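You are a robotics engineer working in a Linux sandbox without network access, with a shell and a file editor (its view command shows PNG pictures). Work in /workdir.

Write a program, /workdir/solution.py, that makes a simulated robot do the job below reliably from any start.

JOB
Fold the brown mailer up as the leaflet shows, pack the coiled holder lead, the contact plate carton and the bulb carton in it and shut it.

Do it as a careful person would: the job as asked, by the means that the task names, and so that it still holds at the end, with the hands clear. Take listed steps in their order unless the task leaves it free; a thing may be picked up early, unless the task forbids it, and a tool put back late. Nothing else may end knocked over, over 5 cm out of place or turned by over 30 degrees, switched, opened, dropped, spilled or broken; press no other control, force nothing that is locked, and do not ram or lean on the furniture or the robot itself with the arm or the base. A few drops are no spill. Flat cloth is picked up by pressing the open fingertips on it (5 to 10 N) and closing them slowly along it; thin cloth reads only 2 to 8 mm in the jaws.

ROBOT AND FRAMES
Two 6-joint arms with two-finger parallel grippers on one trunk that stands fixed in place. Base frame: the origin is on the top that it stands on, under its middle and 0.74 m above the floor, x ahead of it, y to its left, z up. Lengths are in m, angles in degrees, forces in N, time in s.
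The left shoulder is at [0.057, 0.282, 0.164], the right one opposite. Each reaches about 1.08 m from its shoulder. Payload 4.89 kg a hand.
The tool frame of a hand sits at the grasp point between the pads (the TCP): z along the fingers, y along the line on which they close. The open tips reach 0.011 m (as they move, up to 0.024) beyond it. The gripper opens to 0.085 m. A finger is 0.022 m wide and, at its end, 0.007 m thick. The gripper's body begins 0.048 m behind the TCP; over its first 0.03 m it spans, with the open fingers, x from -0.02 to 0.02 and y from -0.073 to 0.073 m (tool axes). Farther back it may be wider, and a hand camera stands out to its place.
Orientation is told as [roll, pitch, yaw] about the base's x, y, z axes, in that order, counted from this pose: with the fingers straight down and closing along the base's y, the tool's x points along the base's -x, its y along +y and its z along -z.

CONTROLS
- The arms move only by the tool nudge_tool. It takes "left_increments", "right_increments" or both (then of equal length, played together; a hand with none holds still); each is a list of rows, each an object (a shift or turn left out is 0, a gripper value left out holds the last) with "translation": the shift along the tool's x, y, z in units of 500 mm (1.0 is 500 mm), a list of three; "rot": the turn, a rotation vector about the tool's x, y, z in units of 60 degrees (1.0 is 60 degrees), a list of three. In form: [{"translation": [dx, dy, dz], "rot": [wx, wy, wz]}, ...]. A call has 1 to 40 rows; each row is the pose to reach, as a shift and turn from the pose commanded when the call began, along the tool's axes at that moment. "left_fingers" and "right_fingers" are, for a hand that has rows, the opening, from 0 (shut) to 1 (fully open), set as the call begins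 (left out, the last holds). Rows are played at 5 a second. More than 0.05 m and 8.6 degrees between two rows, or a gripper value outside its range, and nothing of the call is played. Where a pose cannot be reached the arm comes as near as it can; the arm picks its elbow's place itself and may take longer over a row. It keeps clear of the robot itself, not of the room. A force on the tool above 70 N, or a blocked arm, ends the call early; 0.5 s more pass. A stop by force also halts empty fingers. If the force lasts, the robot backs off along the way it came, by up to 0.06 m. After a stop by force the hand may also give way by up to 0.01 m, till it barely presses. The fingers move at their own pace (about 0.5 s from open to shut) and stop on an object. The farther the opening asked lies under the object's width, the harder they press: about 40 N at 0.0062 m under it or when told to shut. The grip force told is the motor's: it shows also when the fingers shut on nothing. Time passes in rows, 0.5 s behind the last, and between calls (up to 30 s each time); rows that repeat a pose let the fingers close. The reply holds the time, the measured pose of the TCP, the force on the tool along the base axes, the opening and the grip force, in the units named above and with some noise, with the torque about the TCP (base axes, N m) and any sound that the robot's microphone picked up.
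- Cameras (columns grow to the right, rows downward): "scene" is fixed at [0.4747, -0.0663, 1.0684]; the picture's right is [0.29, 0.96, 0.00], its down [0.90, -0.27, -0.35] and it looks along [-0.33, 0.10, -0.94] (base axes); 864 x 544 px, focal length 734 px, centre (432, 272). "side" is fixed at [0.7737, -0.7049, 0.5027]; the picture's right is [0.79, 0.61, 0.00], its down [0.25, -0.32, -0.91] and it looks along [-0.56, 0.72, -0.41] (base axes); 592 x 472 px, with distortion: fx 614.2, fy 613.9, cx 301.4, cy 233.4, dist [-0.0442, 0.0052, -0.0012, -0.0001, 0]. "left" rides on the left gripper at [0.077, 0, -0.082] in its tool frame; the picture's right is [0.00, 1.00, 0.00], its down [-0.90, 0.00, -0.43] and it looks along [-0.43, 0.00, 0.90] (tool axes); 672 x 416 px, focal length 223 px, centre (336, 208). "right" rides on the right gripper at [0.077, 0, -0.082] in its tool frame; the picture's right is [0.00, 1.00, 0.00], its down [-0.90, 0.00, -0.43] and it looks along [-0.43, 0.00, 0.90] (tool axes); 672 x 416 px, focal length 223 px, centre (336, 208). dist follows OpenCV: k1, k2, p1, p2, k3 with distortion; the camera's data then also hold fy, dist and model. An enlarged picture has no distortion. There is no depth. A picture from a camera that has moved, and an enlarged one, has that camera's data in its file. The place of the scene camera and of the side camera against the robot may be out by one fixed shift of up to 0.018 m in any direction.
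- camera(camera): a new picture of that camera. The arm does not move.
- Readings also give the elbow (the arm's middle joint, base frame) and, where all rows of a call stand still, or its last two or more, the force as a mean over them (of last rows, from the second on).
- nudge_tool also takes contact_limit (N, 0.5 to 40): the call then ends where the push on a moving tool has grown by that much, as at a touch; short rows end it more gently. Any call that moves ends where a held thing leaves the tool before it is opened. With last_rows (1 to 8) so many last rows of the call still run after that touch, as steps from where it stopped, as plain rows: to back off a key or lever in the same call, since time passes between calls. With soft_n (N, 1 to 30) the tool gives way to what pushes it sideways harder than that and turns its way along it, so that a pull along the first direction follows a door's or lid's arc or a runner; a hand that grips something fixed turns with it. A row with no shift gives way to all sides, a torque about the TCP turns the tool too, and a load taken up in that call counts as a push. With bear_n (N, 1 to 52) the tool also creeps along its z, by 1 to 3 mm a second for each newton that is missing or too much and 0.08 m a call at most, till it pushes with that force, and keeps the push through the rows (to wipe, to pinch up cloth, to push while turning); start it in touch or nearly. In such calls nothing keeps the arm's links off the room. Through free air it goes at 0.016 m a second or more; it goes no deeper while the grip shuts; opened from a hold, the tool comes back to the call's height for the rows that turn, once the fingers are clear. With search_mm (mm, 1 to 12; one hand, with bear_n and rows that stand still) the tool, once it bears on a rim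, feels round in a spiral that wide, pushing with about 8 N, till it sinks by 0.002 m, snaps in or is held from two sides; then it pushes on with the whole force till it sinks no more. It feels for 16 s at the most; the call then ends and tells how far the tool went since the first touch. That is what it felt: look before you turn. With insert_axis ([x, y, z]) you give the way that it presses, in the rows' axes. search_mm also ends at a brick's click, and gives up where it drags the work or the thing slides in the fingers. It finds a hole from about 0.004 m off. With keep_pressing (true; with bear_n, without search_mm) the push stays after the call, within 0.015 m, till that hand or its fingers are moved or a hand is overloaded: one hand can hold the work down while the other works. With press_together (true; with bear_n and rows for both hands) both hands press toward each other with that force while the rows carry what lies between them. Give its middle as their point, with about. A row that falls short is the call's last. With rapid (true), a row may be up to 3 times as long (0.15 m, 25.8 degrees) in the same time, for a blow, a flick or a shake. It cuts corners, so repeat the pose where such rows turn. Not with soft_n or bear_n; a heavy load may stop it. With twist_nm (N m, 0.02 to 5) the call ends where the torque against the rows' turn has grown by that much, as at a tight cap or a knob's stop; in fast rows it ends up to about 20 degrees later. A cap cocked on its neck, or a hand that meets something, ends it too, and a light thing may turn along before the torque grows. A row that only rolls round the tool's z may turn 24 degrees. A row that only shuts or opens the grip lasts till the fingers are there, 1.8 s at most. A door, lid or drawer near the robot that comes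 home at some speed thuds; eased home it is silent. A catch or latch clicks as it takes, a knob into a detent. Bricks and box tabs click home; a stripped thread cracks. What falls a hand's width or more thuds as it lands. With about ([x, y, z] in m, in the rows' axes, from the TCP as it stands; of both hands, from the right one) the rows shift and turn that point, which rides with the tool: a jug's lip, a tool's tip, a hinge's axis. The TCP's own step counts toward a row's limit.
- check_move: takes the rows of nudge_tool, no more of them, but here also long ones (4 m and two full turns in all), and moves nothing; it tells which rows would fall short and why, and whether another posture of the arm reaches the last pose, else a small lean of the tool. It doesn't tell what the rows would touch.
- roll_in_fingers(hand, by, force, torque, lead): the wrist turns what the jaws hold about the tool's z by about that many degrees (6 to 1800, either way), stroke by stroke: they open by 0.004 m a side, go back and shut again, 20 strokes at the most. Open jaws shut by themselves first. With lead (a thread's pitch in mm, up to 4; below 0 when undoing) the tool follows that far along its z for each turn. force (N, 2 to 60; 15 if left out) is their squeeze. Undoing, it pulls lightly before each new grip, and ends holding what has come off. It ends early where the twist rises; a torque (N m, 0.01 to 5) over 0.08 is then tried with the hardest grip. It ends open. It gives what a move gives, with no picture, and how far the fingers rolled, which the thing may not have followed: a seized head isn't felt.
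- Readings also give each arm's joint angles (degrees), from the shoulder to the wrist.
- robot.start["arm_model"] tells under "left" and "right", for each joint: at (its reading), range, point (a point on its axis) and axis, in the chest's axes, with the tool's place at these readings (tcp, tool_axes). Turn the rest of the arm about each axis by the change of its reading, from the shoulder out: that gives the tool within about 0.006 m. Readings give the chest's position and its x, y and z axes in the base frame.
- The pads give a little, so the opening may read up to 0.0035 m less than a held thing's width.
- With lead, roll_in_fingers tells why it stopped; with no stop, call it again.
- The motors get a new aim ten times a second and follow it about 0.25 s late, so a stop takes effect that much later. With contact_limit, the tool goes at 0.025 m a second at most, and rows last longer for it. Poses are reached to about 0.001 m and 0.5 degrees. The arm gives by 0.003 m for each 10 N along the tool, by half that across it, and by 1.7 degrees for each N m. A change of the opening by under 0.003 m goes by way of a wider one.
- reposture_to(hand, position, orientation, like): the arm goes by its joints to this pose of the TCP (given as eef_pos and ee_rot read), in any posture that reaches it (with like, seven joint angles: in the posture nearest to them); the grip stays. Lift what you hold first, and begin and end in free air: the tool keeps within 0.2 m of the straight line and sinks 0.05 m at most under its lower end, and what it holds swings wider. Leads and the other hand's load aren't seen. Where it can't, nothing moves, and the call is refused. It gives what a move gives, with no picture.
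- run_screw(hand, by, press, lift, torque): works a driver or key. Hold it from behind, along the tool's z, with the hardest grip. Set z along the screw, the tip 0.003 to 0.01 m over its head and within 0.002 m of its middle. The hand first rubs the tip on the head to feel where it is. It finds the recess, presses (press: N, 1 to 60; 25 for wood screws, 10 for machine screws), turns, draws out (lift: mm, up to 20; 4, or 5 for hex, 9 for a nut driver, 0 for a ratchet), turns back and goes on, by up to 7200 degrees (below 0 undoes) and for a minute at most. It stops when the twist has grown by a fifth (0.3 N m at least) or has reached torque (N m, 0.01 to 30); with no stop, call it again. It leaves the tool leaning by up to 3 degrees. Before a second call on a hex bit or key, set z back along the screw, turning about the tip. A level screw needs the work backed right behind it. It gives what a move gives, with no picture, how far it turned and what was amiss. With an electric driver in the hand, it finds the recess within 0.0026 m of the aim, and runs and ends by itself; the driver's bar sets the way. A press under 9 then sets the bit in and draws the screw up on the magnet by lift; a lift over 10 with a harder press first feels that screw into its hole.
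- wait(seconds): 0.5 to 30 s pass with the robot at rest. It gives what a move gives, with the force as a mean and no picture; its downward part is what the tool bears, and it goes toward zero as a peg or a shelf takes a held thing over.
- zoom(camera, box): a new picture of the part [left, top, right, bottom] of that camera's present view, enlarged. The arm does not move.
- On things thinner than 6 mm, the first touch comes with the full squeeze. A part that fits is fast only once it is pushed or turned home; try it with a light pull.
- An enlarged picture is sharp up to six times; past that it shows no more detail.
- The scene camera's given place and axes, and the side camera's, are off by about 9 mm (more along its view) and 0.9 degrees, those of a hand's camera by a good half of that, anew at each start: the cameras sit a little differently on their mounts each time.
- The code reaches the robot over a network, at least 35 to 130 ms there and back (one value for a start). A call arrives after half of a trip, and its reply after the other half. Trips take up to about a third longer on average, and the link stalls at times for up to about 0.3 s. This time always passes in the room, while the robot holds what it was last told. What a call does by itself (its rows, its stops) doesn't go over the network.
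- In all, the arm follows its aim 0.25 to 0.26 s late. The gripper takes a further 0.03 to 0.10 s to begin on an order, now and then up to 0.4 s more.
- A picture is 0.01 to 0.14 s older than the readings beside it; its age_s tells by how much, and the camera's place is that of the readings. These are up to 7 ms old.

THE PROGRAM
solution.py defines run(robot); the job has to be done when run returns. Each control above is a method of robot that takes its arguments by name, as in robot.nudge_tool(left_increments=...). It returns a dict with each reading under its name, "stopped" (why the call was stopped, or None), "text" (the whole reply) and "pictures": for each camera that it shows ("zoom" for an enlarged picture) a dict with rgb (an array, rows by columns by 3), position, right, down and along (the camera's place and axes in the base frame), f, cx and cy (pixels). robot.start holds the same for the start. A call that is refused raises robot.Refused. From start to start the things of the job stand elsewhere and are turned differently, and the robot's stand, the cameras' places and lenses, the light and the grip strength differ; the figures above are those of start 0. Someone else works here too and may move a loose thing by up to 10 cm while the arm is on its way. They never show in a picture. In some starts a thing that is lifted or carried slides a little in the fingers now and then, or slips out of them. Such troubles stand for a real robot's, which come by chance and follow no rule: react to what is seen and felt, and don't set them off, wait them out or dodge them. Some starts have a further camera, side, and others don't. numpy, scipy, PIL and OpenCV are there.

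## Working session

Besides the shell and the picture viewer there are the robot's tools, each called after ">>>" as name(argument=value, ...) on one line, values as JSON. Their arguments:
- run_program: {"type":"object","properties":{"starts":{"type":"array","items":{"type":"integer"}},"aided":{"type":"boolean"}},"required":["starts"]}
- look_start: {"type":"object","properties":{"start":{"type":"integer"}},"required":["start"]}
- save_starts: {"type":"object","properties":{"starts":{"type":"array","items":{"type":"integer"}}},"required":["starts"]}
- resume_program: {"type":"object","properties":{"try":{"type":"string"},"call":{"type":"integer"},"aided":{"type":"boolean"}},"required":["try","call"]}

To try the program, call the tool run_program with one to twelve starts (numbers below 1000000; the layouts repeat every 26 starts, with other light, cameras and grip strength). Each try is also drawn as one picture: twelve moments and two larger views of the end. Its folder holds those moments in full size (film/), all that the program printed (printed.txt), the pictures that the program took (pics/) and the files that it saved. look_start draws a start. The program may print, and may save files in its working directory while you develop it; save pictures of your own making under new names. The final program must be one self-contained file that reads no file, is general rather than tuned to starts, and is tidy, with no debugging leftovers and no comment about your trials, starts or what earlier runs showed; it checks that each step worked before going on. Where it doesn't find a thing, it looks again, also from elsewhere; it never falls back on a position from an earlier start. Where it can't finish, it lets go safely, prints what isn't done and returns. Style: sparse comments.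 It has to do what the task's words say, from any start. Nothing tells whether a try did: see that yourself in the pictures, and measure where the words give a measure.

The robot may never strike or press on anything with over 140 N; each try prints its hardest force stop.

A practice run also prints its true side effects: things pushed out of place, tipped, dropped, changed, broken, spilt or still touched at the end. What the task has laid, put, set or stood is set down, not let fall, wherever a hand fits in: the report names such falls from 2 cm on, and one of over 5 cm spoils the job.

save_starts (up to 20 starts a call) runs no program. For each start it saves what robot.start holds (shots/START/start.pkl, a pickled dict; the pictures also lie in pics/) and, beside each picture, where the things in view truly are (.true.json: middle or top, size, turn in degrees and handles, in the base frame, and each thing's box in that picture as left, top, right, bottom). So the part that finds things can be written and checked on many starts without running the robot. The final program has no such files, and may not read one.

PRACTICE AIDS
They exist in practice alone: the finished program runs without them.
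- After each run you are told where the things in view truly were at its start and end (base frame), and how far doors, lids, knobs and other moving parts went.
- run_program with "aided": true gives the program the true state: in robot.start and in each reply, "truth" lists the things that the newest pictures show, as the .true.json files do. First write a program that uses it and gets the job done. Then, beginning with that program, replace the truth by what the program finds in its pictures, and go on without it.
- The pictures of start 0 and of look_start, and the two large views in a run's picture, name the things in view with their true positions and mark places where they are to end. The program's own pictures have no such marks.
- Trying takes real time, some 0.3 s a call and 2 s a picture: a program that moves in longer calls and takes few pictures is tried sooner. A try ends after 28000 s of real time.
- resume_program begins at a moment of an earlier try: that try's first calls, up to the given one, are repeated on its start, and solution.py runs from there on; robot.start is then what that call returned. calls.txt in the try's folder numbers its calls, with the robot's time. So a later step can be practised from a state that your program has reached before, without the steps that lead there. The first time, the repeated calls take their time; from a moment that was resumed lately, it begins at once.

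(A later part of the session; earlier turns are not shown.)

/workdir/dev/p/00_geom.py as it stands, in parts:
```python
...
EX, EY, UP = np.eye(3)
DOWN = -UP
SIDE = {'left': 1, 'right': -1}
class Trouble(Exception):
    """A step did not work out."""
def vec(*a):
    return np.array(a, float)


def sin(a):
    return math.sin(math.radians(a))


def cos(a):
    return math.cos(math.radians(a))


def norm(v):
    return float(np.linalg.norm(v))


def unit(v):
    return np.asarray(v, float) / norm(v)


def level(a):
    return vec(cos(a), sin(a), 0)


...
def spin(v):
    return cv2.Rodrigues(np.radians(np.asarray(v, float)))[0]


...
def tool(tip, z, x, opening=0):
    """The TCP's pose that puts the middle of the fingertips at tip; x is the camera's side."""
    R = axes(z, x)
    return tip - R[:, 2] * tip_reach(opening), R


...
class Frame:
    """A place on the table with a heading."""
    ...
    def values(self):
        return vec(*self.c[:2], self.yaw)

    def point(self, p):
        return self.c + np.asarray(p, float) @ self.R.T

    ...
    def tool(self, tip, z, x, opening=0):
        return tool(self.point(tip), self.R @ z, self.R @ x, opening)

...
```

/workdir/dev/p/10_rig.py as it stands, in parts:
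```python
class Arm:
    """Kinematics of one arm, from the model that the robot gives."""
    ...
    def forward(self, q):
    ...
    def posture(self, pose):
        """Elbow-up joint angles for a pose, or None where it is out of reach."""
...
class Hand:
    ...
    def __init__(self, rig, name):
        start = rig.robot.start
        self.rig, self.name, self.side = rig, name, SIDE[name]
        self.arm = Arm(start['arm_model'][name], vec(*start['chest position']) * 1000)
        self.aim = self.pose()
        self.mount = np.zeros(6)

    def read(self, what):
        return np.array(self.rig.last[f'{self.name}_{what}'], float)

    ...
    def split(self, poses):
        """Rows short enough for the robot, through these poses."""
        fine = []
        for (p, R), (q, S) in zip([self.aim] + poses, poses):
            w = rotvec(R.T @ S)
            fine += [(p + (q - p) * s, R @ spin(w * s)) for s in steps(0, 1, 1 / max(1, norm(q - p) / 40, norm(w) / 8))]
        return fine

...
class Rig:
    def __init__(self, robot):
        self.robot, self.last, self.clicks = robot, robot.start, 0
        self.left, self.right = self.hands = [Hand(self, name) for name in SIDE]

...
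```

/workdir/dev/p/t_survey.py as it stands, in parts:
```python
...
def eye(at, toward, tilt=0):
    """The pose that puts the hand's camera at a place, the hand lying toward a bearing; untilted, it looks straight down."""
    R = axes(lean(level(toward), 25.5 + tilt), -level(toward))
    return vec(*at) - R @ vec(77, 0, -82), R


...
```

View /tmp/a.png

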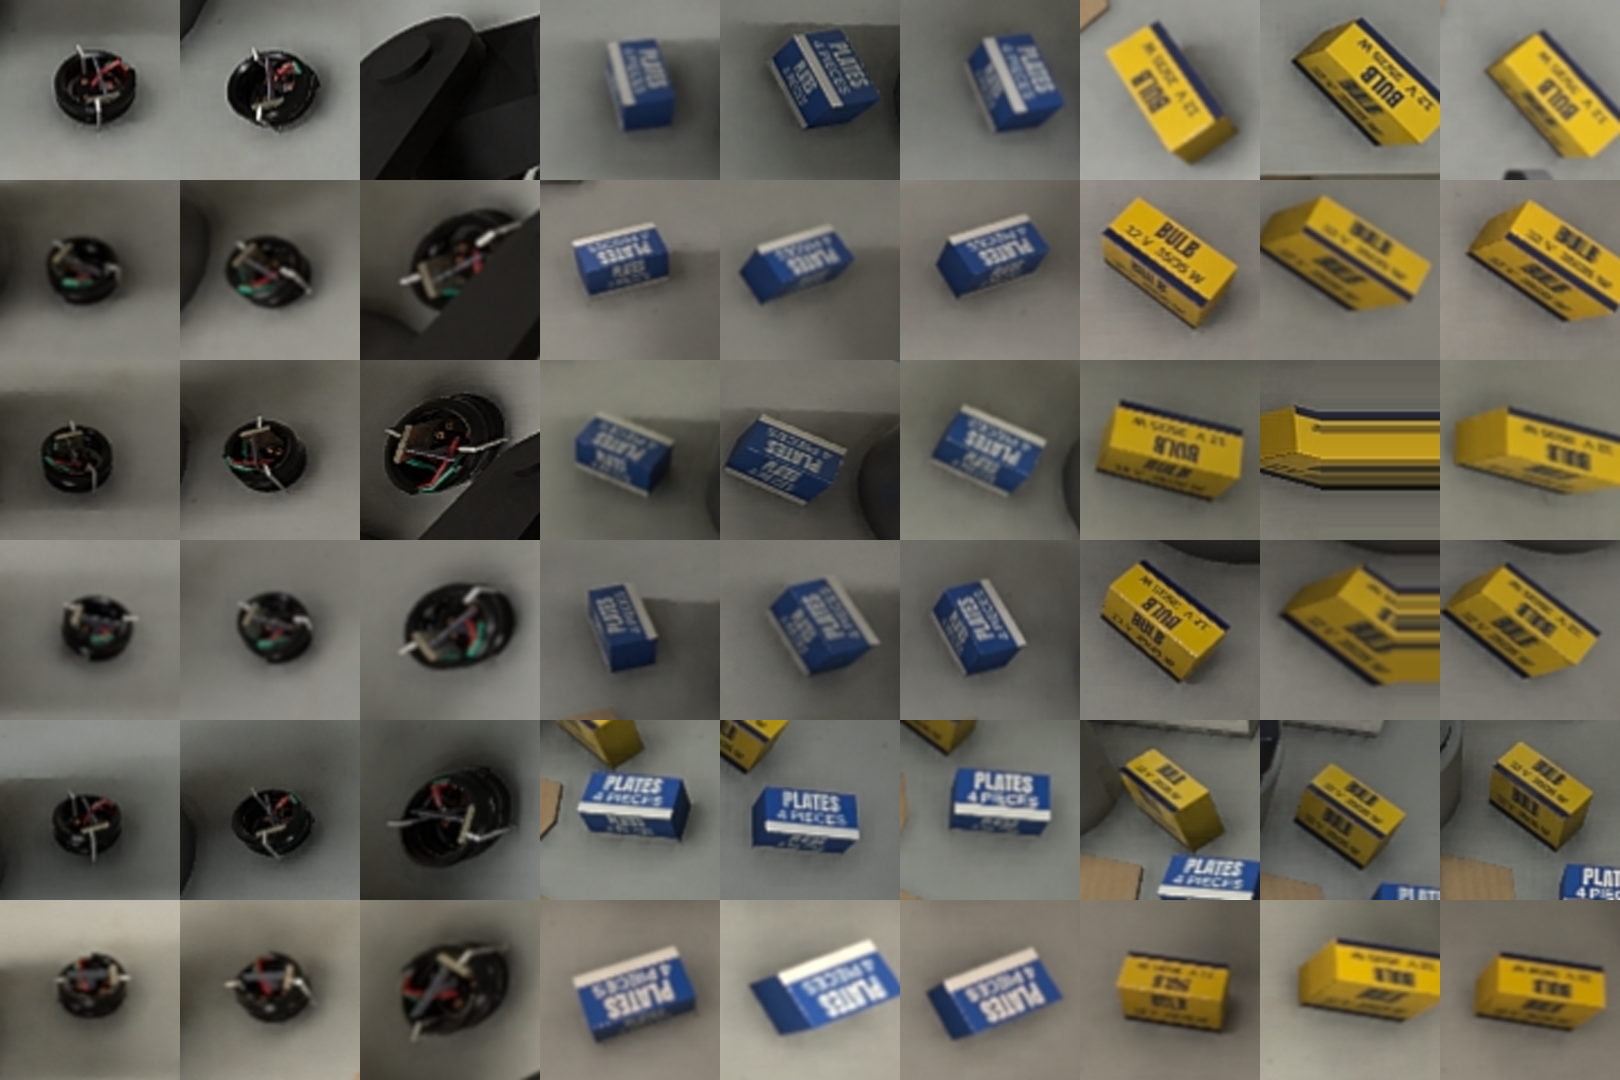

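```bash
cd /workdir; cat > dev/p/20_model.py <<'E'


# The mailer's own axes: X toward the front wall, Y along it, Z up, from the middle of its bottom.
CARD, WALL_X, WALL_Y, WALL_TOP = 3, 51.3, 82.9, 56.5


def blank():
    """Each panel of the flat mailer: its parent, a point on its crease, the crease's axis, its outline."""
    def both(*half):
        return list(half) + [(x, -y) for x, y in half[::-1]]

    corner = [(-234.5 - 22 * sin(a), 45.7 + 22 * cos(a)) for a in range(0, 91, 18)]
    panels = {'bottom': (None, (0, 0), EY, both((WALL_X, WALL_Y), (-WALL_X, WALL_Y))),
              'front': ('bottom', (WALL_X, 0), -EY, both((106, 80), (WALL_X, 80))),
              'back': ('bottom', (-WALL_X, 0), EY, both((-WALL_X, 80), (-106.4, 80))),
              'lid': ('back', (-106.4, 0), EY, both((-106.4, 72.3), (-207, 72.3))),
              'tuck': ('lid', (-207, 0), EY, both((-207, 67.7), *corner))}
    ear = [(54.5, 80), (104, 80), (103, 102), (88, 127), (58, 127), (54.5, 123.5)]
    wing = [(-109.5, 72.3), (-111.5, 81), (-117.5, 93), (-127, 104), (-139, 112.5), (-153, 118.5), (-184.5, 118.5),
            (-201, 72.3)]
    for s in (1, -1):
        for name, parent, outline in (
                ('front ear', 'front', ear), ('back ear', 'back', [(-x, y) for x, y in ear]), ('wing', 'lid', wing),
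                ('outer', 'bottom', [(52.8, WALL_Y), (52.8, 138.1), (-52.8, 138.1), (-52.8, WALL_Y)]),
                ('top', ('outer', s), [(48.8, 138.1), (48.5, 145.3), (-48.5, 145.3), (-48.8, 138.1)]),
                ('inner', ('top', s), [(48.5, 145.3), (45.7, 197.7), (-45.7, 197.7), (-48.5, 145.3)])):
            panels[name, s] = (parent, (0, s * outline[0][1]), s * EX, [(x, s * y) for x, y in outline])
    return panels


PANELS = blank()


def fold(angles):
    """Each panel's rotation and shift for these crease angles."""
    folds = {None: (np.eye(3), np.zeros(3))}
    for name, (parent, at, axis, _) in PANELS.items():
        (R, t), S, p = folds[parent], spin(axis * angles.get(name, 0)), vec(*at, CARD / 2)
        folds[name] = R @ S, t + R @ (p - S @ p)
    return [np.array(part) for part in zip(*(folds[name] for name in PANELS))]


def folded(angles, panel, points):
    R, t = fold(angles)
    return np.einsum('nij,nj->ni', R[panel], points) + t[panel]


def samples():
    """Points over the panels' faces, and points along their edges with the edges' directions."""
    faces, edges = [], []
    for i, (*_, outline) in enumerate(PANELS.values()):
        grid = itertools.product(range(-250, 110, 14), range(-196, 197, 14))
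        faces += [(i, x, y, CARD / 2) for x, y in grid if cv2.pointPolygonTest(np.float32(outline), (x, y), False) > 0]
        for a, b in zip(outline, outline[1:] + outline[:1]):
            a, b = vec(*a, 0), vec(*b, 0)
            n = max(1, round(norm(b - a) / 5))
            edges += [(i, *(a + (b - a) * (k + 0.5) / n), *unit(b - a)) for k in range(n)]
    faces, edges = np.array(faces), np.array(edges)
    return (faces[:, 0].astype(int), faces[:, 1:]), (edges[:, 0].astype(int), edges[:, 1:4], edges[:, 4:])


FACES, EDGES = samples()
E
cat > dev/p/30_vision.py <<'E'


CARD_WARMTH = 0.42


class View:
    """A picture of a hand's camera. Its colours are measured against the table's."""

    def __init__(self, rig, picture, hand):
        self.rig, self.hand = rig, hand
        self.place = vec(*picture['position']) * 1000
        self.axes = np.column_stack([picture[k] for k in ('right', 'down', 'along')])
        self.f, self.centre = picture['f'], vec(picture['cx'], picture['cy']) - 0.5
        red, green, blue = np.log(cv2.GaussianBlur(picture['rgb'].astype(np.float32), (0, 0), 0.6) + 3).transpose(2, 0, 1)
        warm, lemon = red - blue, 2 * green - red - blue
        light = np.exp(np.maximum(np.maximum(red, green), blue))
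        ground = self.ground(np.dstack(np.indices(warm.shape)[::-1]))
        self.over_table = (ground[..., 0] < rig.edge - 3) & (ground[..., 0] > -120) & (np.abs(ground[..., 1]) < 540)
        plain = self.over_table & (ground[..., 0] > 0) & (light > 75) & (np.abs(lemon) < 0.25)
        if hand.cast is None:
            if plain.sum() < 1000:
                raise Trouble('the table is not in view')
            grey = plain & (warm < np.percentile(warm[plain], 10) + 0.15)
            hand.cast = np.median(warm[grey]), np.median(lemon[grey])
        self.warm, self.lemon = warm - hand.cast[0], lemon - hand.cast[1]
        grey = plain & (np.abs(self.warm) < 0.15)
        self.light = light / (np.median(light[grey]) if grey.any() else 135)
        self.table = (np.abs(self.warm) < 0.19) & (self.light > 0.42)
        self.card = (self.warm > 0.27) & (self.warm < 0.95) & (self.lemon < 0.2) & (self.light > 0.25)

    def camera(self):
        return self.place + self.axes @ self.hand.mount[:3], self.axes @ spin(self.hand.mount[3:])

    def project(self, points):
        place, R = self.camera()
        q = (points - place) @ R
        return q[..., :2] / np.maximum(q[..., 2:], 5) * self.f + self.centre

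    def ground(self, pixels, height=0):
        place, R = self.camera()
        ray = (pixels - self.centre) / self.f @ R.T[:2] + R[:, 2]
        return place + ray * (height - place[2]) / np.minimum(ray[..., 2:], -0.01)


def pick(image, pixels, order=0):
    return map_coordinates(image.astype(np.float32), np.moveaxis(pixels[..., ::-1], -1, 0), order=order)


def table_edge(views):
    """How far ahead the table ends."""
    xs, found = np.arange(200.0, 520), []
    grid = np.dstack(np.broadcast_arrays(xs, np.arange(-420.0, 300, 6)[:, None], 0))
    for view in views:
        pixels = view.project(grid)
        for table, floor in zip(pick(view.table, pixels), pick(view.card, pixels)):
            last = np.flatnonzero(np.convolve(table, np.ones(12))[:len(xs)] == 12)
            if len(last) and floor[last[-1] + 4:last[-1] + 14].sum() == 10:
                found.append(xs[last[-1]] + 0.5)
    found = np.array(found)
    agree = max((found[np.abs(found - x) < 4] for x in found), key=len, default=[])
    if len(agree) < 25:
        raise Trouble('the edge of the table is not seen')
    return float(np.median(agree))


def best_cover(views, angles, around, reach, turn, n):
    """Of a grid of frames, the one that lays the mailer over most card and least table."""
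    points = folded(angles, *FACES)
    shifts = np.array([(x, y, 0) for x in np.linspace(-reach, reach, n) for y in np.linspace(-reach, reach, n)])
    maps = [(view.card & view.over_table) * 1.0 - view.table for view in views]
    best = []
    for yaw in around.yaw + np.linspace(-turn, turn, max(n, turn // 3 + 1)):
        placed = Frame(*around.c[:2], yaw).point(points) + shifts[:, None]
        score = sum(pick(m, view.project(placed)).sum(1) for m, view in zip(maps, views))
        best.append((score.max(), *(around.c + shifts[score.argmax()])[:2], yaw))
    return Frame(*max(best)[1:])


def silhouette(view, frame, angles):
    """The points of the mailer's edges that outline it in a view: panels, points, pixels and outward normals."""
    mask = np.zeros(view.warm.shape, np.uint8)
    for (*_, outline), R, t in zip(PANELS.values(), *fold(angles)):
        corners = np.array([(x, y, z) for x, y in outline for z in (0, CARD)]) @ R.T + t
        cv2.fillConvexPoly(mask, cv2.convexHull(np.int32(np.round(view.project(frame.point(corners)) * 8))), 1, shift=3)
    panel, points, along = (np.concatenate([a, a]) for a in EDGES)
    under, upper, ahead = (view.project(frame.point(folded(angles, panel, points + d))) for d in (0, CARD * UP, along))
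    normal = (ahead - under)[:, ::-1] * [1, -1] * np.repeat([1, -1], len(panel) // 2)[:, None]
    normal /= np.linalg.norm(normal, axis=1, keepdims=True) + 1e-9
    top = np.sum((upper - under) * normal, axis=1, keepdims=True) > 0
    pixels = np.where(top, upper, under)
    inside, rim, outside = (pick(mask, pixels + d * normal) for d in (-4, 1.8, 5))
    keep = (inside == 1) & (rim == 0) & (outside == 0) & (pick(view.over_table, pixels + 5 * normal) == 1)
    return panel[keep], (points + top * CARD * UP)[keep], pixels[keep], normal[keep]


def card_edges(view, pixels, normal, reach):
    """Along each normal, how far off the nearest step from card to table lies (nan: none)."""
    t = np.arange(-reach - 4, reach + 4.1, 0.5)
    line = pixels[:, None] + t[:, None] * normal[:, None]
    warm, card, table = pick(view.warm, line, 1), pick(view.card, line), pick(view.table, line)
    rows, n = np.arange(len(pixels)), len(t) - 16
    inner, outer = (sum(warm[:, k + d:k + d + n] for d in range(4)) / 4 for k in (0, 13))
    half = (inner + outer) / 2
    here, beyond = warm[:, 8:8 + n], warm[:, 9:9 + n]
    step = (here >= half) & (beyond < half) & (card[:, 2:2 + n] * table[:, 14:14 + n] == 1) & (inner - outer > 0.22)
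    k = np.argmin(np.where(step, np.abs(t[8:8 + n]), np.inf), axis=1)
    part = (here - half)[rows, k] / np.maximum((here - beyond)[rows, k], 1e-6)
    return np.where(step[rows, k], t[8 + k] + 0.5 * part, np.nan)


def fit_mailer(views, frame, angles, loose=(), hands=()):
    """Fits the mailer's outline to the views; also the loose creases and the mounts of the hands' cameras.

    Gives the frame, the angles, the share of the outline that agrees and the frame's uncertainty.
    """
    start = np.concatenate([frame.values(), [angles.get(name, 0) for name in loose], np.zeros(6 * len(hands))])
    spread = np.concatenate([[15, 15, 8], [4] * len(loose), [4, 4, 4, 0.6, 0.6, 0.6] * len(hands)])

    def unpack(x):
        for hand, mount in zip(hands, x[3 + len(loose):].reshape(-1, 6)):
            hand.mount = mount.copy()
        return Frame(*x[:3]), {**angles, **dict(zip(loose, x[3:]))}

    def misfit(x, seen):
        frame, angles = unpack(x)
        return np.concatenate([(x - start) / spread] + [
            np.sum((view.project(frame.point(folded(angles, panel, points))) - target) * normal, axis=1)
            for view, panel, points, target, normal in seen])

    x = start
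    for reach in (12, 8, 5, 3, 2):
        seen, clear = [], 0
        for view in views:
            panel, points, pixels, normal = silhouette(view, *unpack(x))
            off = card_edges(view, pixels, normal, reach)
            ok = ~np.isnan(off)
            seen.append((view, panel[ok], points[ok], (pixels + off[:, None] * normal)[ok], normal[ok]))
            known = view.card | view.table
            clear += np.sum(pick(known, pixels - 4 * normal) * pick(known, pixels + 4 * normal))
        fit = least_squares(misfit, x, args=(seen,), loss='cauchy', f_scale=reach / 4, x_scale=spread, max_nfev=15)
        x = fit.x
    agree = np.sum(np.abs(misfit(x, seen)[len(x):]) < 1.3) / max(clear, 40)
    doubt = np.sqrt(np.diag(np.linalg.pinv(fit.jac.T @ fit.jac))[:3])
    return *unpack(x), agree, doubt


class Item:
    """A thing to be packed: its size, its colour and, once seen, its frame."""

    def __init__(self, name, size, colour):
        self.name, self.size, self.colour, self.frame = name, vec(*size), colour, None
        self.round = size[0] == size[1]
        rim = [level(a)[:2] for a in range(0, 360, 15)] if self.round else [(1, 1), (1, -1), (-1, -1), (-1, 1)]
        self.corners = np.array([(x / 2, y / 2, z) for x, y in rim for z in (0, 1)]) * self.size

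    def sightings(self, view, floor=0):
        """The frames that fit a patch of its colour, with their misfit in mm."""
        mask = cv2.morphologyEx(self.colour(view).astype(np.uint8), cv2.MORPH_CLOSE, np.ones((7, 7)))
        ways = np.array([level(a)[:2] for a in range(0, 360, 10)]).T
        found = []
        for contour in cv2.findContours(mask, cv2.RETR_EXTERNAL, cv2.CHAIN_APPROX_SIMPLE)[0]:
            hull = cv2.convexHull(contour)[:, 0]
            middle = view.ground((hull.min(0) + hull.max(0)) / 2, floor + self.size[2] / 2)
            scale = (middle - view.camera()[0]) @ view.camera()[1][:, 2] / view.f
            area = cv2.contourArea(contour) * scale ** 2 / (self.size[0] * self.size[1])
            if not (0.45 < area < 4 and -110 < middle[0] < view.rig.edge + 10 and abs(middle[1]) < 530):
                continue
            extent = (hull @ ways).max(0) + 0.4

            def misfit(x, extent=extent, scale=scale):
                return ((view.project(Frame(*x).point(self.corners) + floor * UP) @ ways).max(0) - extent) * scale

            fit = min((least_squares(misfit, [*middle[:2], yaw], loss='soft_l1', max_nfev=25)
                       for yaw in ([0] if self.round else [0, 45, 90, 135])), key=lambda f: f.cost)
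            found.append((float(np.sqrt(np.mean(fit.fun ** 2))), Frame(*fit.x)))
        return sorted((f for f in found if f[0] < 4.5), key=lambda f: f[0])


def items():
    return (Item('coiled holder lead', (47, 47, 17), lambda v: v.light < 0.3),
            Item('contact plate carton', (56, 32, 20), lambda v: (v.warm < -0.3) & (v.light > 0.15)),
            Item('bulb carton', (60, 28, 28), lambda v: (v.lemon > 0.3) & (v.warm > 0.3) & (v.light > 0.25)))
E
sed -i 's/        self.mount = np.zeros(6)/        self.mount, self.cast = np.zeros(6), None/; s/self.robot, self.last, self.clicks = robot, robot.start, 0/self.robot, self.last, self.clicks, self.edge = robot, robot.start, 0, 280/' dev/p/10_rig.py
cat > dev/off.py <<'E'
"""offline helpers: exec the program parts"""
import pickle,glob,json,time,sys,types,os
for f in sorted(glob.glob('/workdir/dev/p/[0-8]*.py')): exec(compile(open(f).read(),f,'exec'))
np.set_printoptions(suppress=True,precision=2,linewidth=170)
def truth(n):
    T={}
    for f in glob.glob(f'/workdir/shots/{n%26}/pics/*.true.json'):
        for t in json.load(open(f))['things']: T[t['name']]=t
    return T
def true_frame(T):
    known={'brown mailer':(0,0),'brown mailer front wall':(51.3,0),'brown mailer back wall':(-51.3,0),'brown mailer left outer wall':(0,-82.9),'brown mailer right outer wall':(0,82.9)}
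    for side,s in (('left',-1),('right',1)):
        if abs(T.get(f'brown mailer {side} outer wall',{}).get('now',9))<2:
            known[f'brown mailer {side} wall top']=(0,s*138.1); known[f'brown mailer {side} inner wall']=(0,s*145.3)
    A=np.array([complex(*v) for k,v in known.items() if k in T]); B=np.array([complex(*T[k].get('pivot',T[k]['centre'])[:2]) for k in known if k in T])*1000
    r=np.sum((B-B.mean())*np.conj(A-A.mean())); r/=abs(r); c=B.mean()-r*A.mean()
    return Frame(c.real,c.imag,math.degrees(np.angle(r)))
def fake():
    rig=types.SimpleNamespace(edge=280)
    H={n:types.SimpleNamespace(name=n,mount=np.zeros(6),cast=None) for n in SIDE}
    return rig,H
def draw(view,pic,frame,angles,zoom=2):
    im=cv2.resize(pic['rgb'][...,::-1],None,fx=zoom,fy=zoom,interpolation=cv2.INTER_CUBIC)
    _,_,px,n=silhouette(view,frame,angles); off=card_edges(view,px,n,2)
    for p,o in zip(px,off): cv2.circle(im,tuple(np.int32((p+.5)*zoom)),2,(0,0,255) if np.isnan(o) else (0,255,0),-1)
    return im
E
cat > /tmp/c.py <<'E'
exec(open('/workdir/dev/off.py').read())
for d in sorted(glob.glob('/workdir/runs/043*')):
    n=int(d.split('start')[1]); T=truth(n); tf=true_frame(T)
    S=[s for s in pickle.load(open(d+'/shots.pkl','rb')) if s[0]!='scene']
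    rig,H=fake(); t0=time.time()
    V=[View(rig,p,H[h]) for h,p,_ in S]
    rig.edge=table_edge(V); e0=rig.edge
    V=[View(rig,p,H[h]) for h,p,_ in S]
    f=best_cover(V[:3],{},Frame(200,0,0),180,180,21); t1=time.time()
    f=best_cover(V[:3],{},f,18,6,7)
    f2,a,agree,doubt=fit_mailer(V,f,{},hands=list(H.values()))
    print(n,'edge',e0,table_edge(V),'coarse',f.values()-tf.values(),'fine',f2.values()-tf.values(),round(agree,2),doubt,H['left'].mount,H['right'].mount,'t %.1f %.1f'%(t1-t0,time.time()-t1))
    for v in V:
        g,_,ag,db=fit_mailer([v],f2,{}); print('    ',v.hand.name[0],g.values()-f2.values(),round(ag,2),db,end=' ')
        for it in items():
            t=T.get(it.name)
            for m,fr in it.sightings(v):
                e=fr.values()-vec(t['centre'][0]*1000,t['centre'][1]*1000,t['yaw']) if t else fr.values()
                print('|',it.name[:3],'%.1f'%m,'%.0f %.0f'%tuple(e[:2]),'' if it.round else '%.0f'%((e[2]+90)%180-90),end=' ')
        print()
E
python3 /tmp/c.py
```

```text
13 edge 302.5 299.5 coarse [nan nan nan] fine [nan nan nan] 0.89 [0.11 0.12 0.04] [-3.93 -6.27  8.71 -0.54 -0.43 -0.06] [-2.43  0.79  5.03 -0.04 -0.28  0.18] t 1.8 0.8
     l [ 0.1  -0.64  0.07] 0.85 [0.21 0.26 0.1 ] | con 3.4 -1 4 -8 | bul 2.8 -1 -0 1 
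     r [-0.03 -0.17 -0.  ] 0.86 [0.16 0.22 0.07] | coi 2.7 -2 1  
     r [0.12 0.02 0.  ] 0.91 [0.16 0.2  0.07] | coi 3.2 -0 1  | con 2.0 -2 2 -4 | bul 3.2 -1 -1 -5 
     r [-0.18  0.19  0.06] 0.91 [0.17 0.25 0.07] | bul 3.1 -1 0 3 
     r [-0.09  0.12 -0.05] 0.89 [0.15 0.19 0.06] | bul 2.6 -1 -1 -2 
     l [ 0.13  0.14 -0.  ] 0.89 [0.17 0.19 0.07] | coi 3.9 -1 1  | con 2.3 -3 2 -3 | bul 3.3 -1 -1 -1 
     l [0.09 0.06 0.02] 0.88 [0.16 0.18 0.06] | bul 3.3 -0 -2 -2 
17 edge 354.5 351.5 coarse [-6.09 -2.49  0.35] fine [ 1.94 -0.22 -0.53] 0.85 [0.13 0.13 0.04] [ 2.1   2.25  9.07  0.2  -0.24  0.63] [ 0.84  5.74 -5.42 -0.03  0.17  0.41] t 1.7 0.8
     l [0.17 0.1  0.04] 0.82 [0.18 0.25 0.08] | con 3.4 -2 -1 9 | bul 1.5 0 -0 -1 
     r [ 0.12 -0.02 -0.07] 0.8 [0.2  0.23 0.09] | coi 2.0 1 -1  
     r [0.23 0.09 0.03] 0.84 [0.15 0.18 0.06] | coi 2.4 1 -2  | con 2.9 -0 1 2 | bul 2.4 0 0 1 
     r [-0.39  0.03  0.1 ] 0.87 [0.17 0.22 0.07] | bul 2.3 -1 4 1 
     r [-0.4  -0.22  0.06] 0.86 [0.18 0.27 0.07] 
     l [-0.05 -0.23 -0.08] 0.86 [0.17 0.18 0.07] | con 2.7 0 1 3 | bul 1.9 1 0 -2 
     l [ 0.2   0.26 -0.01] 0.89 [0.19 0.24 0.08] 
18 edge 299.5 299.5 coarse [ 1.99 -9.04 -0.47] fine [-0.24 -0.96  0.03] 0.89 [0.13 0.13 0.05] [ 4.63 -1.95  2.94  0.16 -0.42  0.08] [ 6.67  1.05 -5.89  0.37  0.15 -0.17] t 1.6 0.7
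     l [ 0.09 -0.22  0.04] 0.9 [0.22 0.24 0.09] | con 3.9 1 -2 -11 | bul 2.9 1 -1 5 
     r [ 0.02 -0.22  0.03] 0.9 [0.18 0.23 0.07] | coi 1.3 -1 -1  
     r [0.18 0.2  0.  ] 0.91 [0.22 0.27 0.07] | coi 1.9 -2 -2  | con 4.1 -0 -0 6 
     r [-0.18  0.12 -0.06] 0.9 [0.22 0.27 0.08] 
     r [-0.03 -0.18 -0.  ] 0.88 [0.21 0.21 0.07] 
     l [0.   0.17 0.01] 0.9 [0.17 0.18 0.07] | coi 1.7 -2 -2  | con 4.4 0 -1 6 | bul 2.6 -0 -3 2 
     l [-0.04  0.03 -0.01] 0.89 [0.16 0.19 0.06] 
3 edge 298.5 301.5 coarse [-2.89  4.8   0.99] fine [ 0.12 -0.67  0.16] 0.85 [0.17 0.15 0.06] [ 2.04  2.53 -3.01 -0.08  0.31  0.09] [-4.43  0.32  1.37 -0.29 -0.09 -0.33] t 1.7 0.8
     l [-0.11  0.14  0.01] 0.83 [0.22 0.23 0.08] | coi 2.4 -3 -6  | con 2.9 -3 -0 -0 | bul 3.0 -0 -1 -7 
     r [-0.48  0.11 -0.03] 0.77 [0.39 0.33 0.15] | coi 3.5 -1 -1  
     r [0.31 0.34 0.05] 0.87 [0.18 0.23 0.07] | coi 3.1 0 -1  
     r [-0.07  0.05  0.01] 0.9 [0.2  0.27 0.07] | coi 2.9 2 -1  
     r [ 0.34 -0.37  0.04] 0.87 [0.21 0.26 0.08] 
     l [-0.16  0.1  -0.04] 0.86 [0.19 0.22 0.07] | coi 2.6 -0 -1  | con 4.0 -1 -1 -9 | bul 3.4 -0 -1 -4 
     l [ 0.02 -0.5  -0.01] 0.89 [0.19 0.22 0.07] 
4 edge 351.5 350.5 coarse [ 7.02 -1.03  1.76] fine [ 0.4  -0.43  0.03] 0.87 [0.12 0.12 0.04] [-1.8   0.17  1.75 -0.36 -0.79  0.22] [ 0.9  -2.75 -2.85  0.51 -0.04 -0.11] t 1.6 0.7
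     l [ 0.18 -0.05  0.04] 0.79 [0.28 0.26 0.1 ] | con 1.7 -3 -2 1 | bul 2.1 -3 -2 -0 
     r [ 0.1  -0.09 -0.05] 0.83 [0.23 0.26 0.09] | coi 2.0 -1 -1  | con 2.4 -1 1 4 | bul 3.1 -4 4 -17 
     r [ 0.12  0.07 -0.01] 0.86 [0.17 0.2  0.06] | coi 2.9 -2 -3  | con 1.5 -2 0 -0 | bul 2.0 -3 1 -4 
     r [-0.11 -0.01  0.03] 0.86 [0.2  0.2  0.07] | coi 2.9 2 0  | con 1.6 -2 0 1 | bul 2.1 -3 0 -1 
     r [-0.1  -0.2   0.02] 0.91 [0.18 0.23 0.06] | bul 2.0 -0 -0 -1 
     l [ 0.03  0.08 -0.03] 0.88 [0.18 0.18 0.06] | coi 2.5 0 -1  | con 1.7 -2 0 2 | bul 1.8 -2 0 -3 
     l [-0.07  0.08  0.  ] 0.89 [0.19 0.2  0.07] | con 1.4 -1 -0 -0 | bul 1.9 -2 -0 -1 
9 edge 301.5 300.5 coarse [-0.33  3.06 -0.91] fine [ 0.09 -0.17  0.05] 0.9 [0.12 0.13 0.04] [-1.65 -0.1  -1.93  0.53 -0.34 -0.02] [ 1.15  2.1   5.18  0.27 -0.6  -0.08] t 1.6 0.7
     l [-0.02 -0.27  0.03] 0.89 [0.17 0.27 0.09] | con 4.3 1 1 12 | bul 2.8 -2 0 -2 
     r [ 0.01 -0.23 -0.17] 0.9 [0.17 0.23 0.09] | coi 3.4 -3 -1  
     r [ 0.03  0.21 -0.01] 0.89 [0.15 0.18 0.07] | coi 3.9 -2 -1  | con 2.9 0 1 3 | bul 2.6 -1 1 -1 
     r [-0.12 -0.12  0.16] 0.89 [0.15 0.21 0.07] | coi 4.3 2 2  | con 2.6 0 1 -1 
     r [-0.1  -0.08 -0.02] 0.88 [0.15 0.25 0.07] 
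     l [ 0.12 -0.04 -0.02] 0.92 [0.16 0.22 0.07] | coi 4.0 -1 -1  | con 2.7 0 0 1 | bul 2.8 -0 1 -1 
     l [0.12 0.26 0.02] 0.89 [0.16 0.2  0.07] | con 3.0 3 -1 -5 <string>:16: RuntimeWarning: invalid value encountered in scalar divide
```

```bash
cd /workdir
cat >> dev/off.py <<'E'
_s=pickle.load(open('/workdir/shots/8/start.pkl','rb'))
ARM={n:Arm(_s['arm_model'][n],vec(*_s['chest position'])*1000) for n in SIDE}
def info(h,pose):
    q=ARM[h].posture(pose)
    if q is None: return 'none'
    _,_,p,d=ARM[h].forward(q)
    return f"q1 {q[0]:.0f} q3 {q[2]:.0f} q5 {q[4]:.0f} q6 {q[5]:.0f} elbow {p[2].round()} wrist {norm((p[4]-ARM[h].base)[:2]):.0f} z {p[3][2]:.0f} {p[4][2]:.0f}"
E
cat > /tmp/c.py <<'E'
exec(open('/workdir/dev/off.py').read())
print(ARM['left'].points, ARM['left'].low, ARM['left'].high, _s['left_elbow'], ARM['left'].forward(np.array(_s['left_joint angles'])[Arm.USED])[2])
for e in (285,365):
  for y in (30,0,-20):
    for psi in (95,62,0,-62):
        print(e,y,psi,'L pinch',info('left',Frame(e-80,y,psi).tool((52,45,24),DOWN,EY)))
for n in (3,4,9,13,18,20,23):
    T=truth(n); m=T['brown mailer']; f=Frame(m['centre'][0]*1000,m['centre'][1]*1000,m['yaw']-90)
    print(n,f.values(),'hold',info('left',f.tool((-10,15,3),DOWN,-EX,70)))
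print([(n,truth(n)['brown mailer']['centre'][:2],truth(n)['brown mailer']['yaw']-90) for n in range(26)])
E
python3 /tmp/c.py; grep -h "" runs/04[0-2]*/printed.txt | grep -i "pinch\|moved" | head; grep -rh "would\|short" runs/0[0-3]*/printed.txt | cut -c1-330 | sort | uniq | head -8
```

```text
[[ 60.1 420.1 164. ]
 [ 89.5 285.3 164. ]
 [ 98.4 421.3 587.4]
 [481.  504.8 570.4]
 [508.1 380.7 570.4]
 [605.8 402.  470.4]] [-170.  -95.    2.  -66. -170. -175.] [170. 112. 164. 273. 170. 175.] [0.0964, 0.4229, 0.5883] [[ 60.1  420.1  164.  ]
 [ 89.48 285.29 164.  ]
 [ 98.47 421.31 587.39]
 [481.08 504.74 570.33]
 [508.16 380.64 570.33]
 [605.88 401.92 470.34]]
285 30 95 L pinch q1 52 q3 143 q5 90 q6 57 elbow [ 39. 436. 588.] wrist 265 z 290 290
285 30 62 L pinch q1 46 q3 144 q5 90 q6 18 elbow [ 31. 439. 588.] wrist 259 z 290 290
285 30 0 L pinch q1 41 q3 137 q5 90 q6 -49 elbow [ 71. 402. 589.] wrist 305 z 290 290
285 30 -62 L pinch q1 46 q3 127 q5 90 q6 -106 elbow [112. 356. 581.] wrist 370 z 290 290
285 0 95 L pinch q1 55 q3 139 q5 90 q6 60 elbow [ 58. 411. 589.] wrist 293 z 290 290
285 0 62 L pinch q1 49 q3 140 q5 90 q6 21 elbow [ 54. 417. 589.] wrist 285 z 290 290
285 0 0 L pinch q1 44 q3 133 q5 90 q6 -46 elbow [ 88. 383. 587.] wrist 330 z 290 290
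285 0 -62 L pinch q1 49 q3 123 q5 90 q6 -103 elbow [124. 336. 576.] wrist 396 z 290 290
285 -20 95 L pinch q1 57 q3 136 q5 90 q6 62 elbow [ 69. 394. 588.] wrist 311 z 290 290
285 -20 62 L pinch q1 51 q3 137 q5 90 q6 23 elbow [ 66. 402. 589.] wrist 303 z 290 290
285 -20 0 L pinch q1 46 q3 130 q5 90 q6 -44 elbow [ 98. 371. 585.] wrist 347 z 290 290
285 -20 -62 L pinch q1 51 q3 120 q5 90 q6 -101 elbow [131. 323. 572.] wrist 414 z 290 290
365 30 95 L pinch q1 42 q3 139 q5 90 q6 47 elbow [ 61. 410. 589.] wrist 293 z 290 290
365 30 62 L pinch q1 37 q3 139 q5 90 q6 9 elbow [ 62. 410. 589.] wrist 293 z 290 290
365 30 0 L pinch q1 34 q3 130 q5 90 q6 -56 elbow [109. 379. 584.] wrist 348 z 290 290
365 30 -62 L pinch q1 40 q3 120 q5 90 q6 -112 elbow [145. 340. 573.] wrist 410 z 290 290
365 0 95 L pinch q1 46 q3 135 q5 90 q6 51 elbow [ 79. 391. 588.] wrist 319 z 290 290
365 0 62 L pinch q1 40 q3 135 q5 90 q6 12 elbow [ 81. 393. 588.] wrist 318 z 290 290
365 0 0 L pinch q1 37 q3 127 q5 90 q6 -53 elbow [123. 364. 581.] wrist 372 z 290 290
365 0 -62 L pinch q1 42 q3 116 q5 90 q6 -110 elbow [156. 323. 567.] wrist 434 z 290 290
365 -20 95 L pinch q1 48 q3 132 q5 90 q6 53 elbow [ 89. 377. 586.] wrist 336 z 290 290
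365 -20 62 L pinch q1 42 q3 132 q5 90 q6 14 elbow [ 92. 381. 586.] wrist 334 z 290 290
365 -20 0 L pinch q1 39 q3 124 q5 90 q6 -51 elbow [132. 354. 578.] wrist 387 z 290 290
365 -20 -62 L pinch q1 44 q3 114 q5 90 q6 -108 elbow [162. 312. 562.] wrist 451 z 290 290
3 [197.  97.  21.] hold q1 45 q3 148 q5 90 q6 66 elbow [ 50. 420. 589.] wrist 247 z 261 261
4 [259. -23.   4.] hold q1 50 q3 128 q5 90 q6 54 elbow [128. 330. 574.] wrist 373 z 261 261
9 [158. -27. -11.] hold q1 60 q3 132 q5 90 q6 49 elbow [ 99. 338. 579.] wrist 346 z 261 261
13 [157. -20.  19.] hold q1 61 q3 133 q5 90 q6 80 elbow [ 96. 339. 580.] wrist 343 z 261 261
18 [150.  33.  31.] hold q1 59 q3 140 q5 90 q6 90 elbow [ 77. 378. 587.] wrist 295 z 261 261
20 [150.  29.  14.] hold q1 58 q3 140 q5 90 q6 72 elbow [ 78. 378. 587.] wrist 295 z 261 261
23 [159.  49.  13.] hold q1 55 q3 143 q5 90 q6 68 elbow [ 70. 393. 588.] wrist 278 z 261 261
[(0, [0.179, -0.065], 32.0), (1, [0.17, -0.016], -16.0), (2, [0.246, 0.024], 8.0), (3, [0.197, 0.097], 21.0), (4, [0.259, -0.023], 4.0), (5, [0.242, -0.051], -28.0), (6, [0.195, -0.016], 29.0), (7, [0.157, 0.05], 33.0), (8, [0.217, -0.008], 4.0), (9, [0.158, -0.027], -11.0), (10, [0.199, -0.047], 36.0), (11, [0.183, -0.003], 11.0), (12, [0.159, -0.015], 6.0), (13, [0.157, -0.02], 19.0), (14, [0.237, -0.002], 27.0), (15, [0.156, -0.044], 1.0), (16, [0.157, -0.097], -23.0), (17, [0.236, 0.009], -9.0), (18, [0.15, 0.033], 31.0), (19, [0.154, -0.021], 8.0), (20, [0.15, 0.029], 14.0), (21, [0.221, 0.004], 30.0), (22, [0.201, -0.084], 11.0), (23, [0.159, 0.049], 13.0), (24, [0.264, 0.007], -6.0), (25, [0.216, 0.016], 28.0)]
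[5] pinch  r [ 53.  -43.   27.9] F[ 1.4 -1.1 10. ] o2.9
[55] moved  r [ 50.9 -44.2  28. ] F[ 0.6 -0.2  2.9] o3.1
[9] pinch  l [-75.2  10.6 171.9] F[ 1.7 -0.1  0. ] o2.9 r [  6.  -85.7  50.5] F[-2.2 -1.4 16.3] o61.1
Refused: row 1 steps farther than a row can; nothing moved
    raise RuntimeError(f'{h} short by {miss:.3f} ' + r['text'].split('truth')[0][:400])
0 100 left hand would fall short: row 28, 29, 30, 31, 32, 33, 34, 35, 36 (row 28: the arm would meet the robot's body; short by 0.006 m and 0.0 degrees; no clear posture reaches the last pose from here)
0 12 left hand would fall short: row 25, 26, 27, 28, 29, 30, 31, 32, 33, 34, 35, 36 (row 25: the arm would meet the robot's body; short by 0.006 m and 0.0 degrees; no clear posture reaches the last pose from here)
0 140 left hand would fall short: row 32, 33, 34, 35, 36 (row 32: the arm would meet the robot's body; short by 0.005 m and 0.0 degrees; no clear posture reaches the last pose from here)
0 200 left hand would fall short: row 35, 36 (row 35: the arm would meet the robot's body; short by 0.006 m and 0.0 degrees; no clear posture reaches the last pose from here)
0 25 left hand would fall short: row 23, 24, 25, 26, 27, 28, 29, 30, 31, 32, 33, 34, 35, 36 (row 23: the arm would meet the robot's body; short by 0.007 m and 0.0 degrees; no clear posture reaches the last
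0 40 left hand would fall short: row 23, 24, 25, 26, 27, 28, 29, 30, 31, 32, 33, 34, 35, 36 (row 23: the arm would meet the robot's body; short by 0.006 m and 0.0 degrees; no clear posture reaches the last
0 60 left hand would fall short: row 24, 25, 26, 27, 28, 29, 30, 31, 32, 33, 34, 35, 36 (row 24: the arm would meet the robot's body; short by 0.005 m and 0.0 degrees; no clear posture reaches the last pos
```

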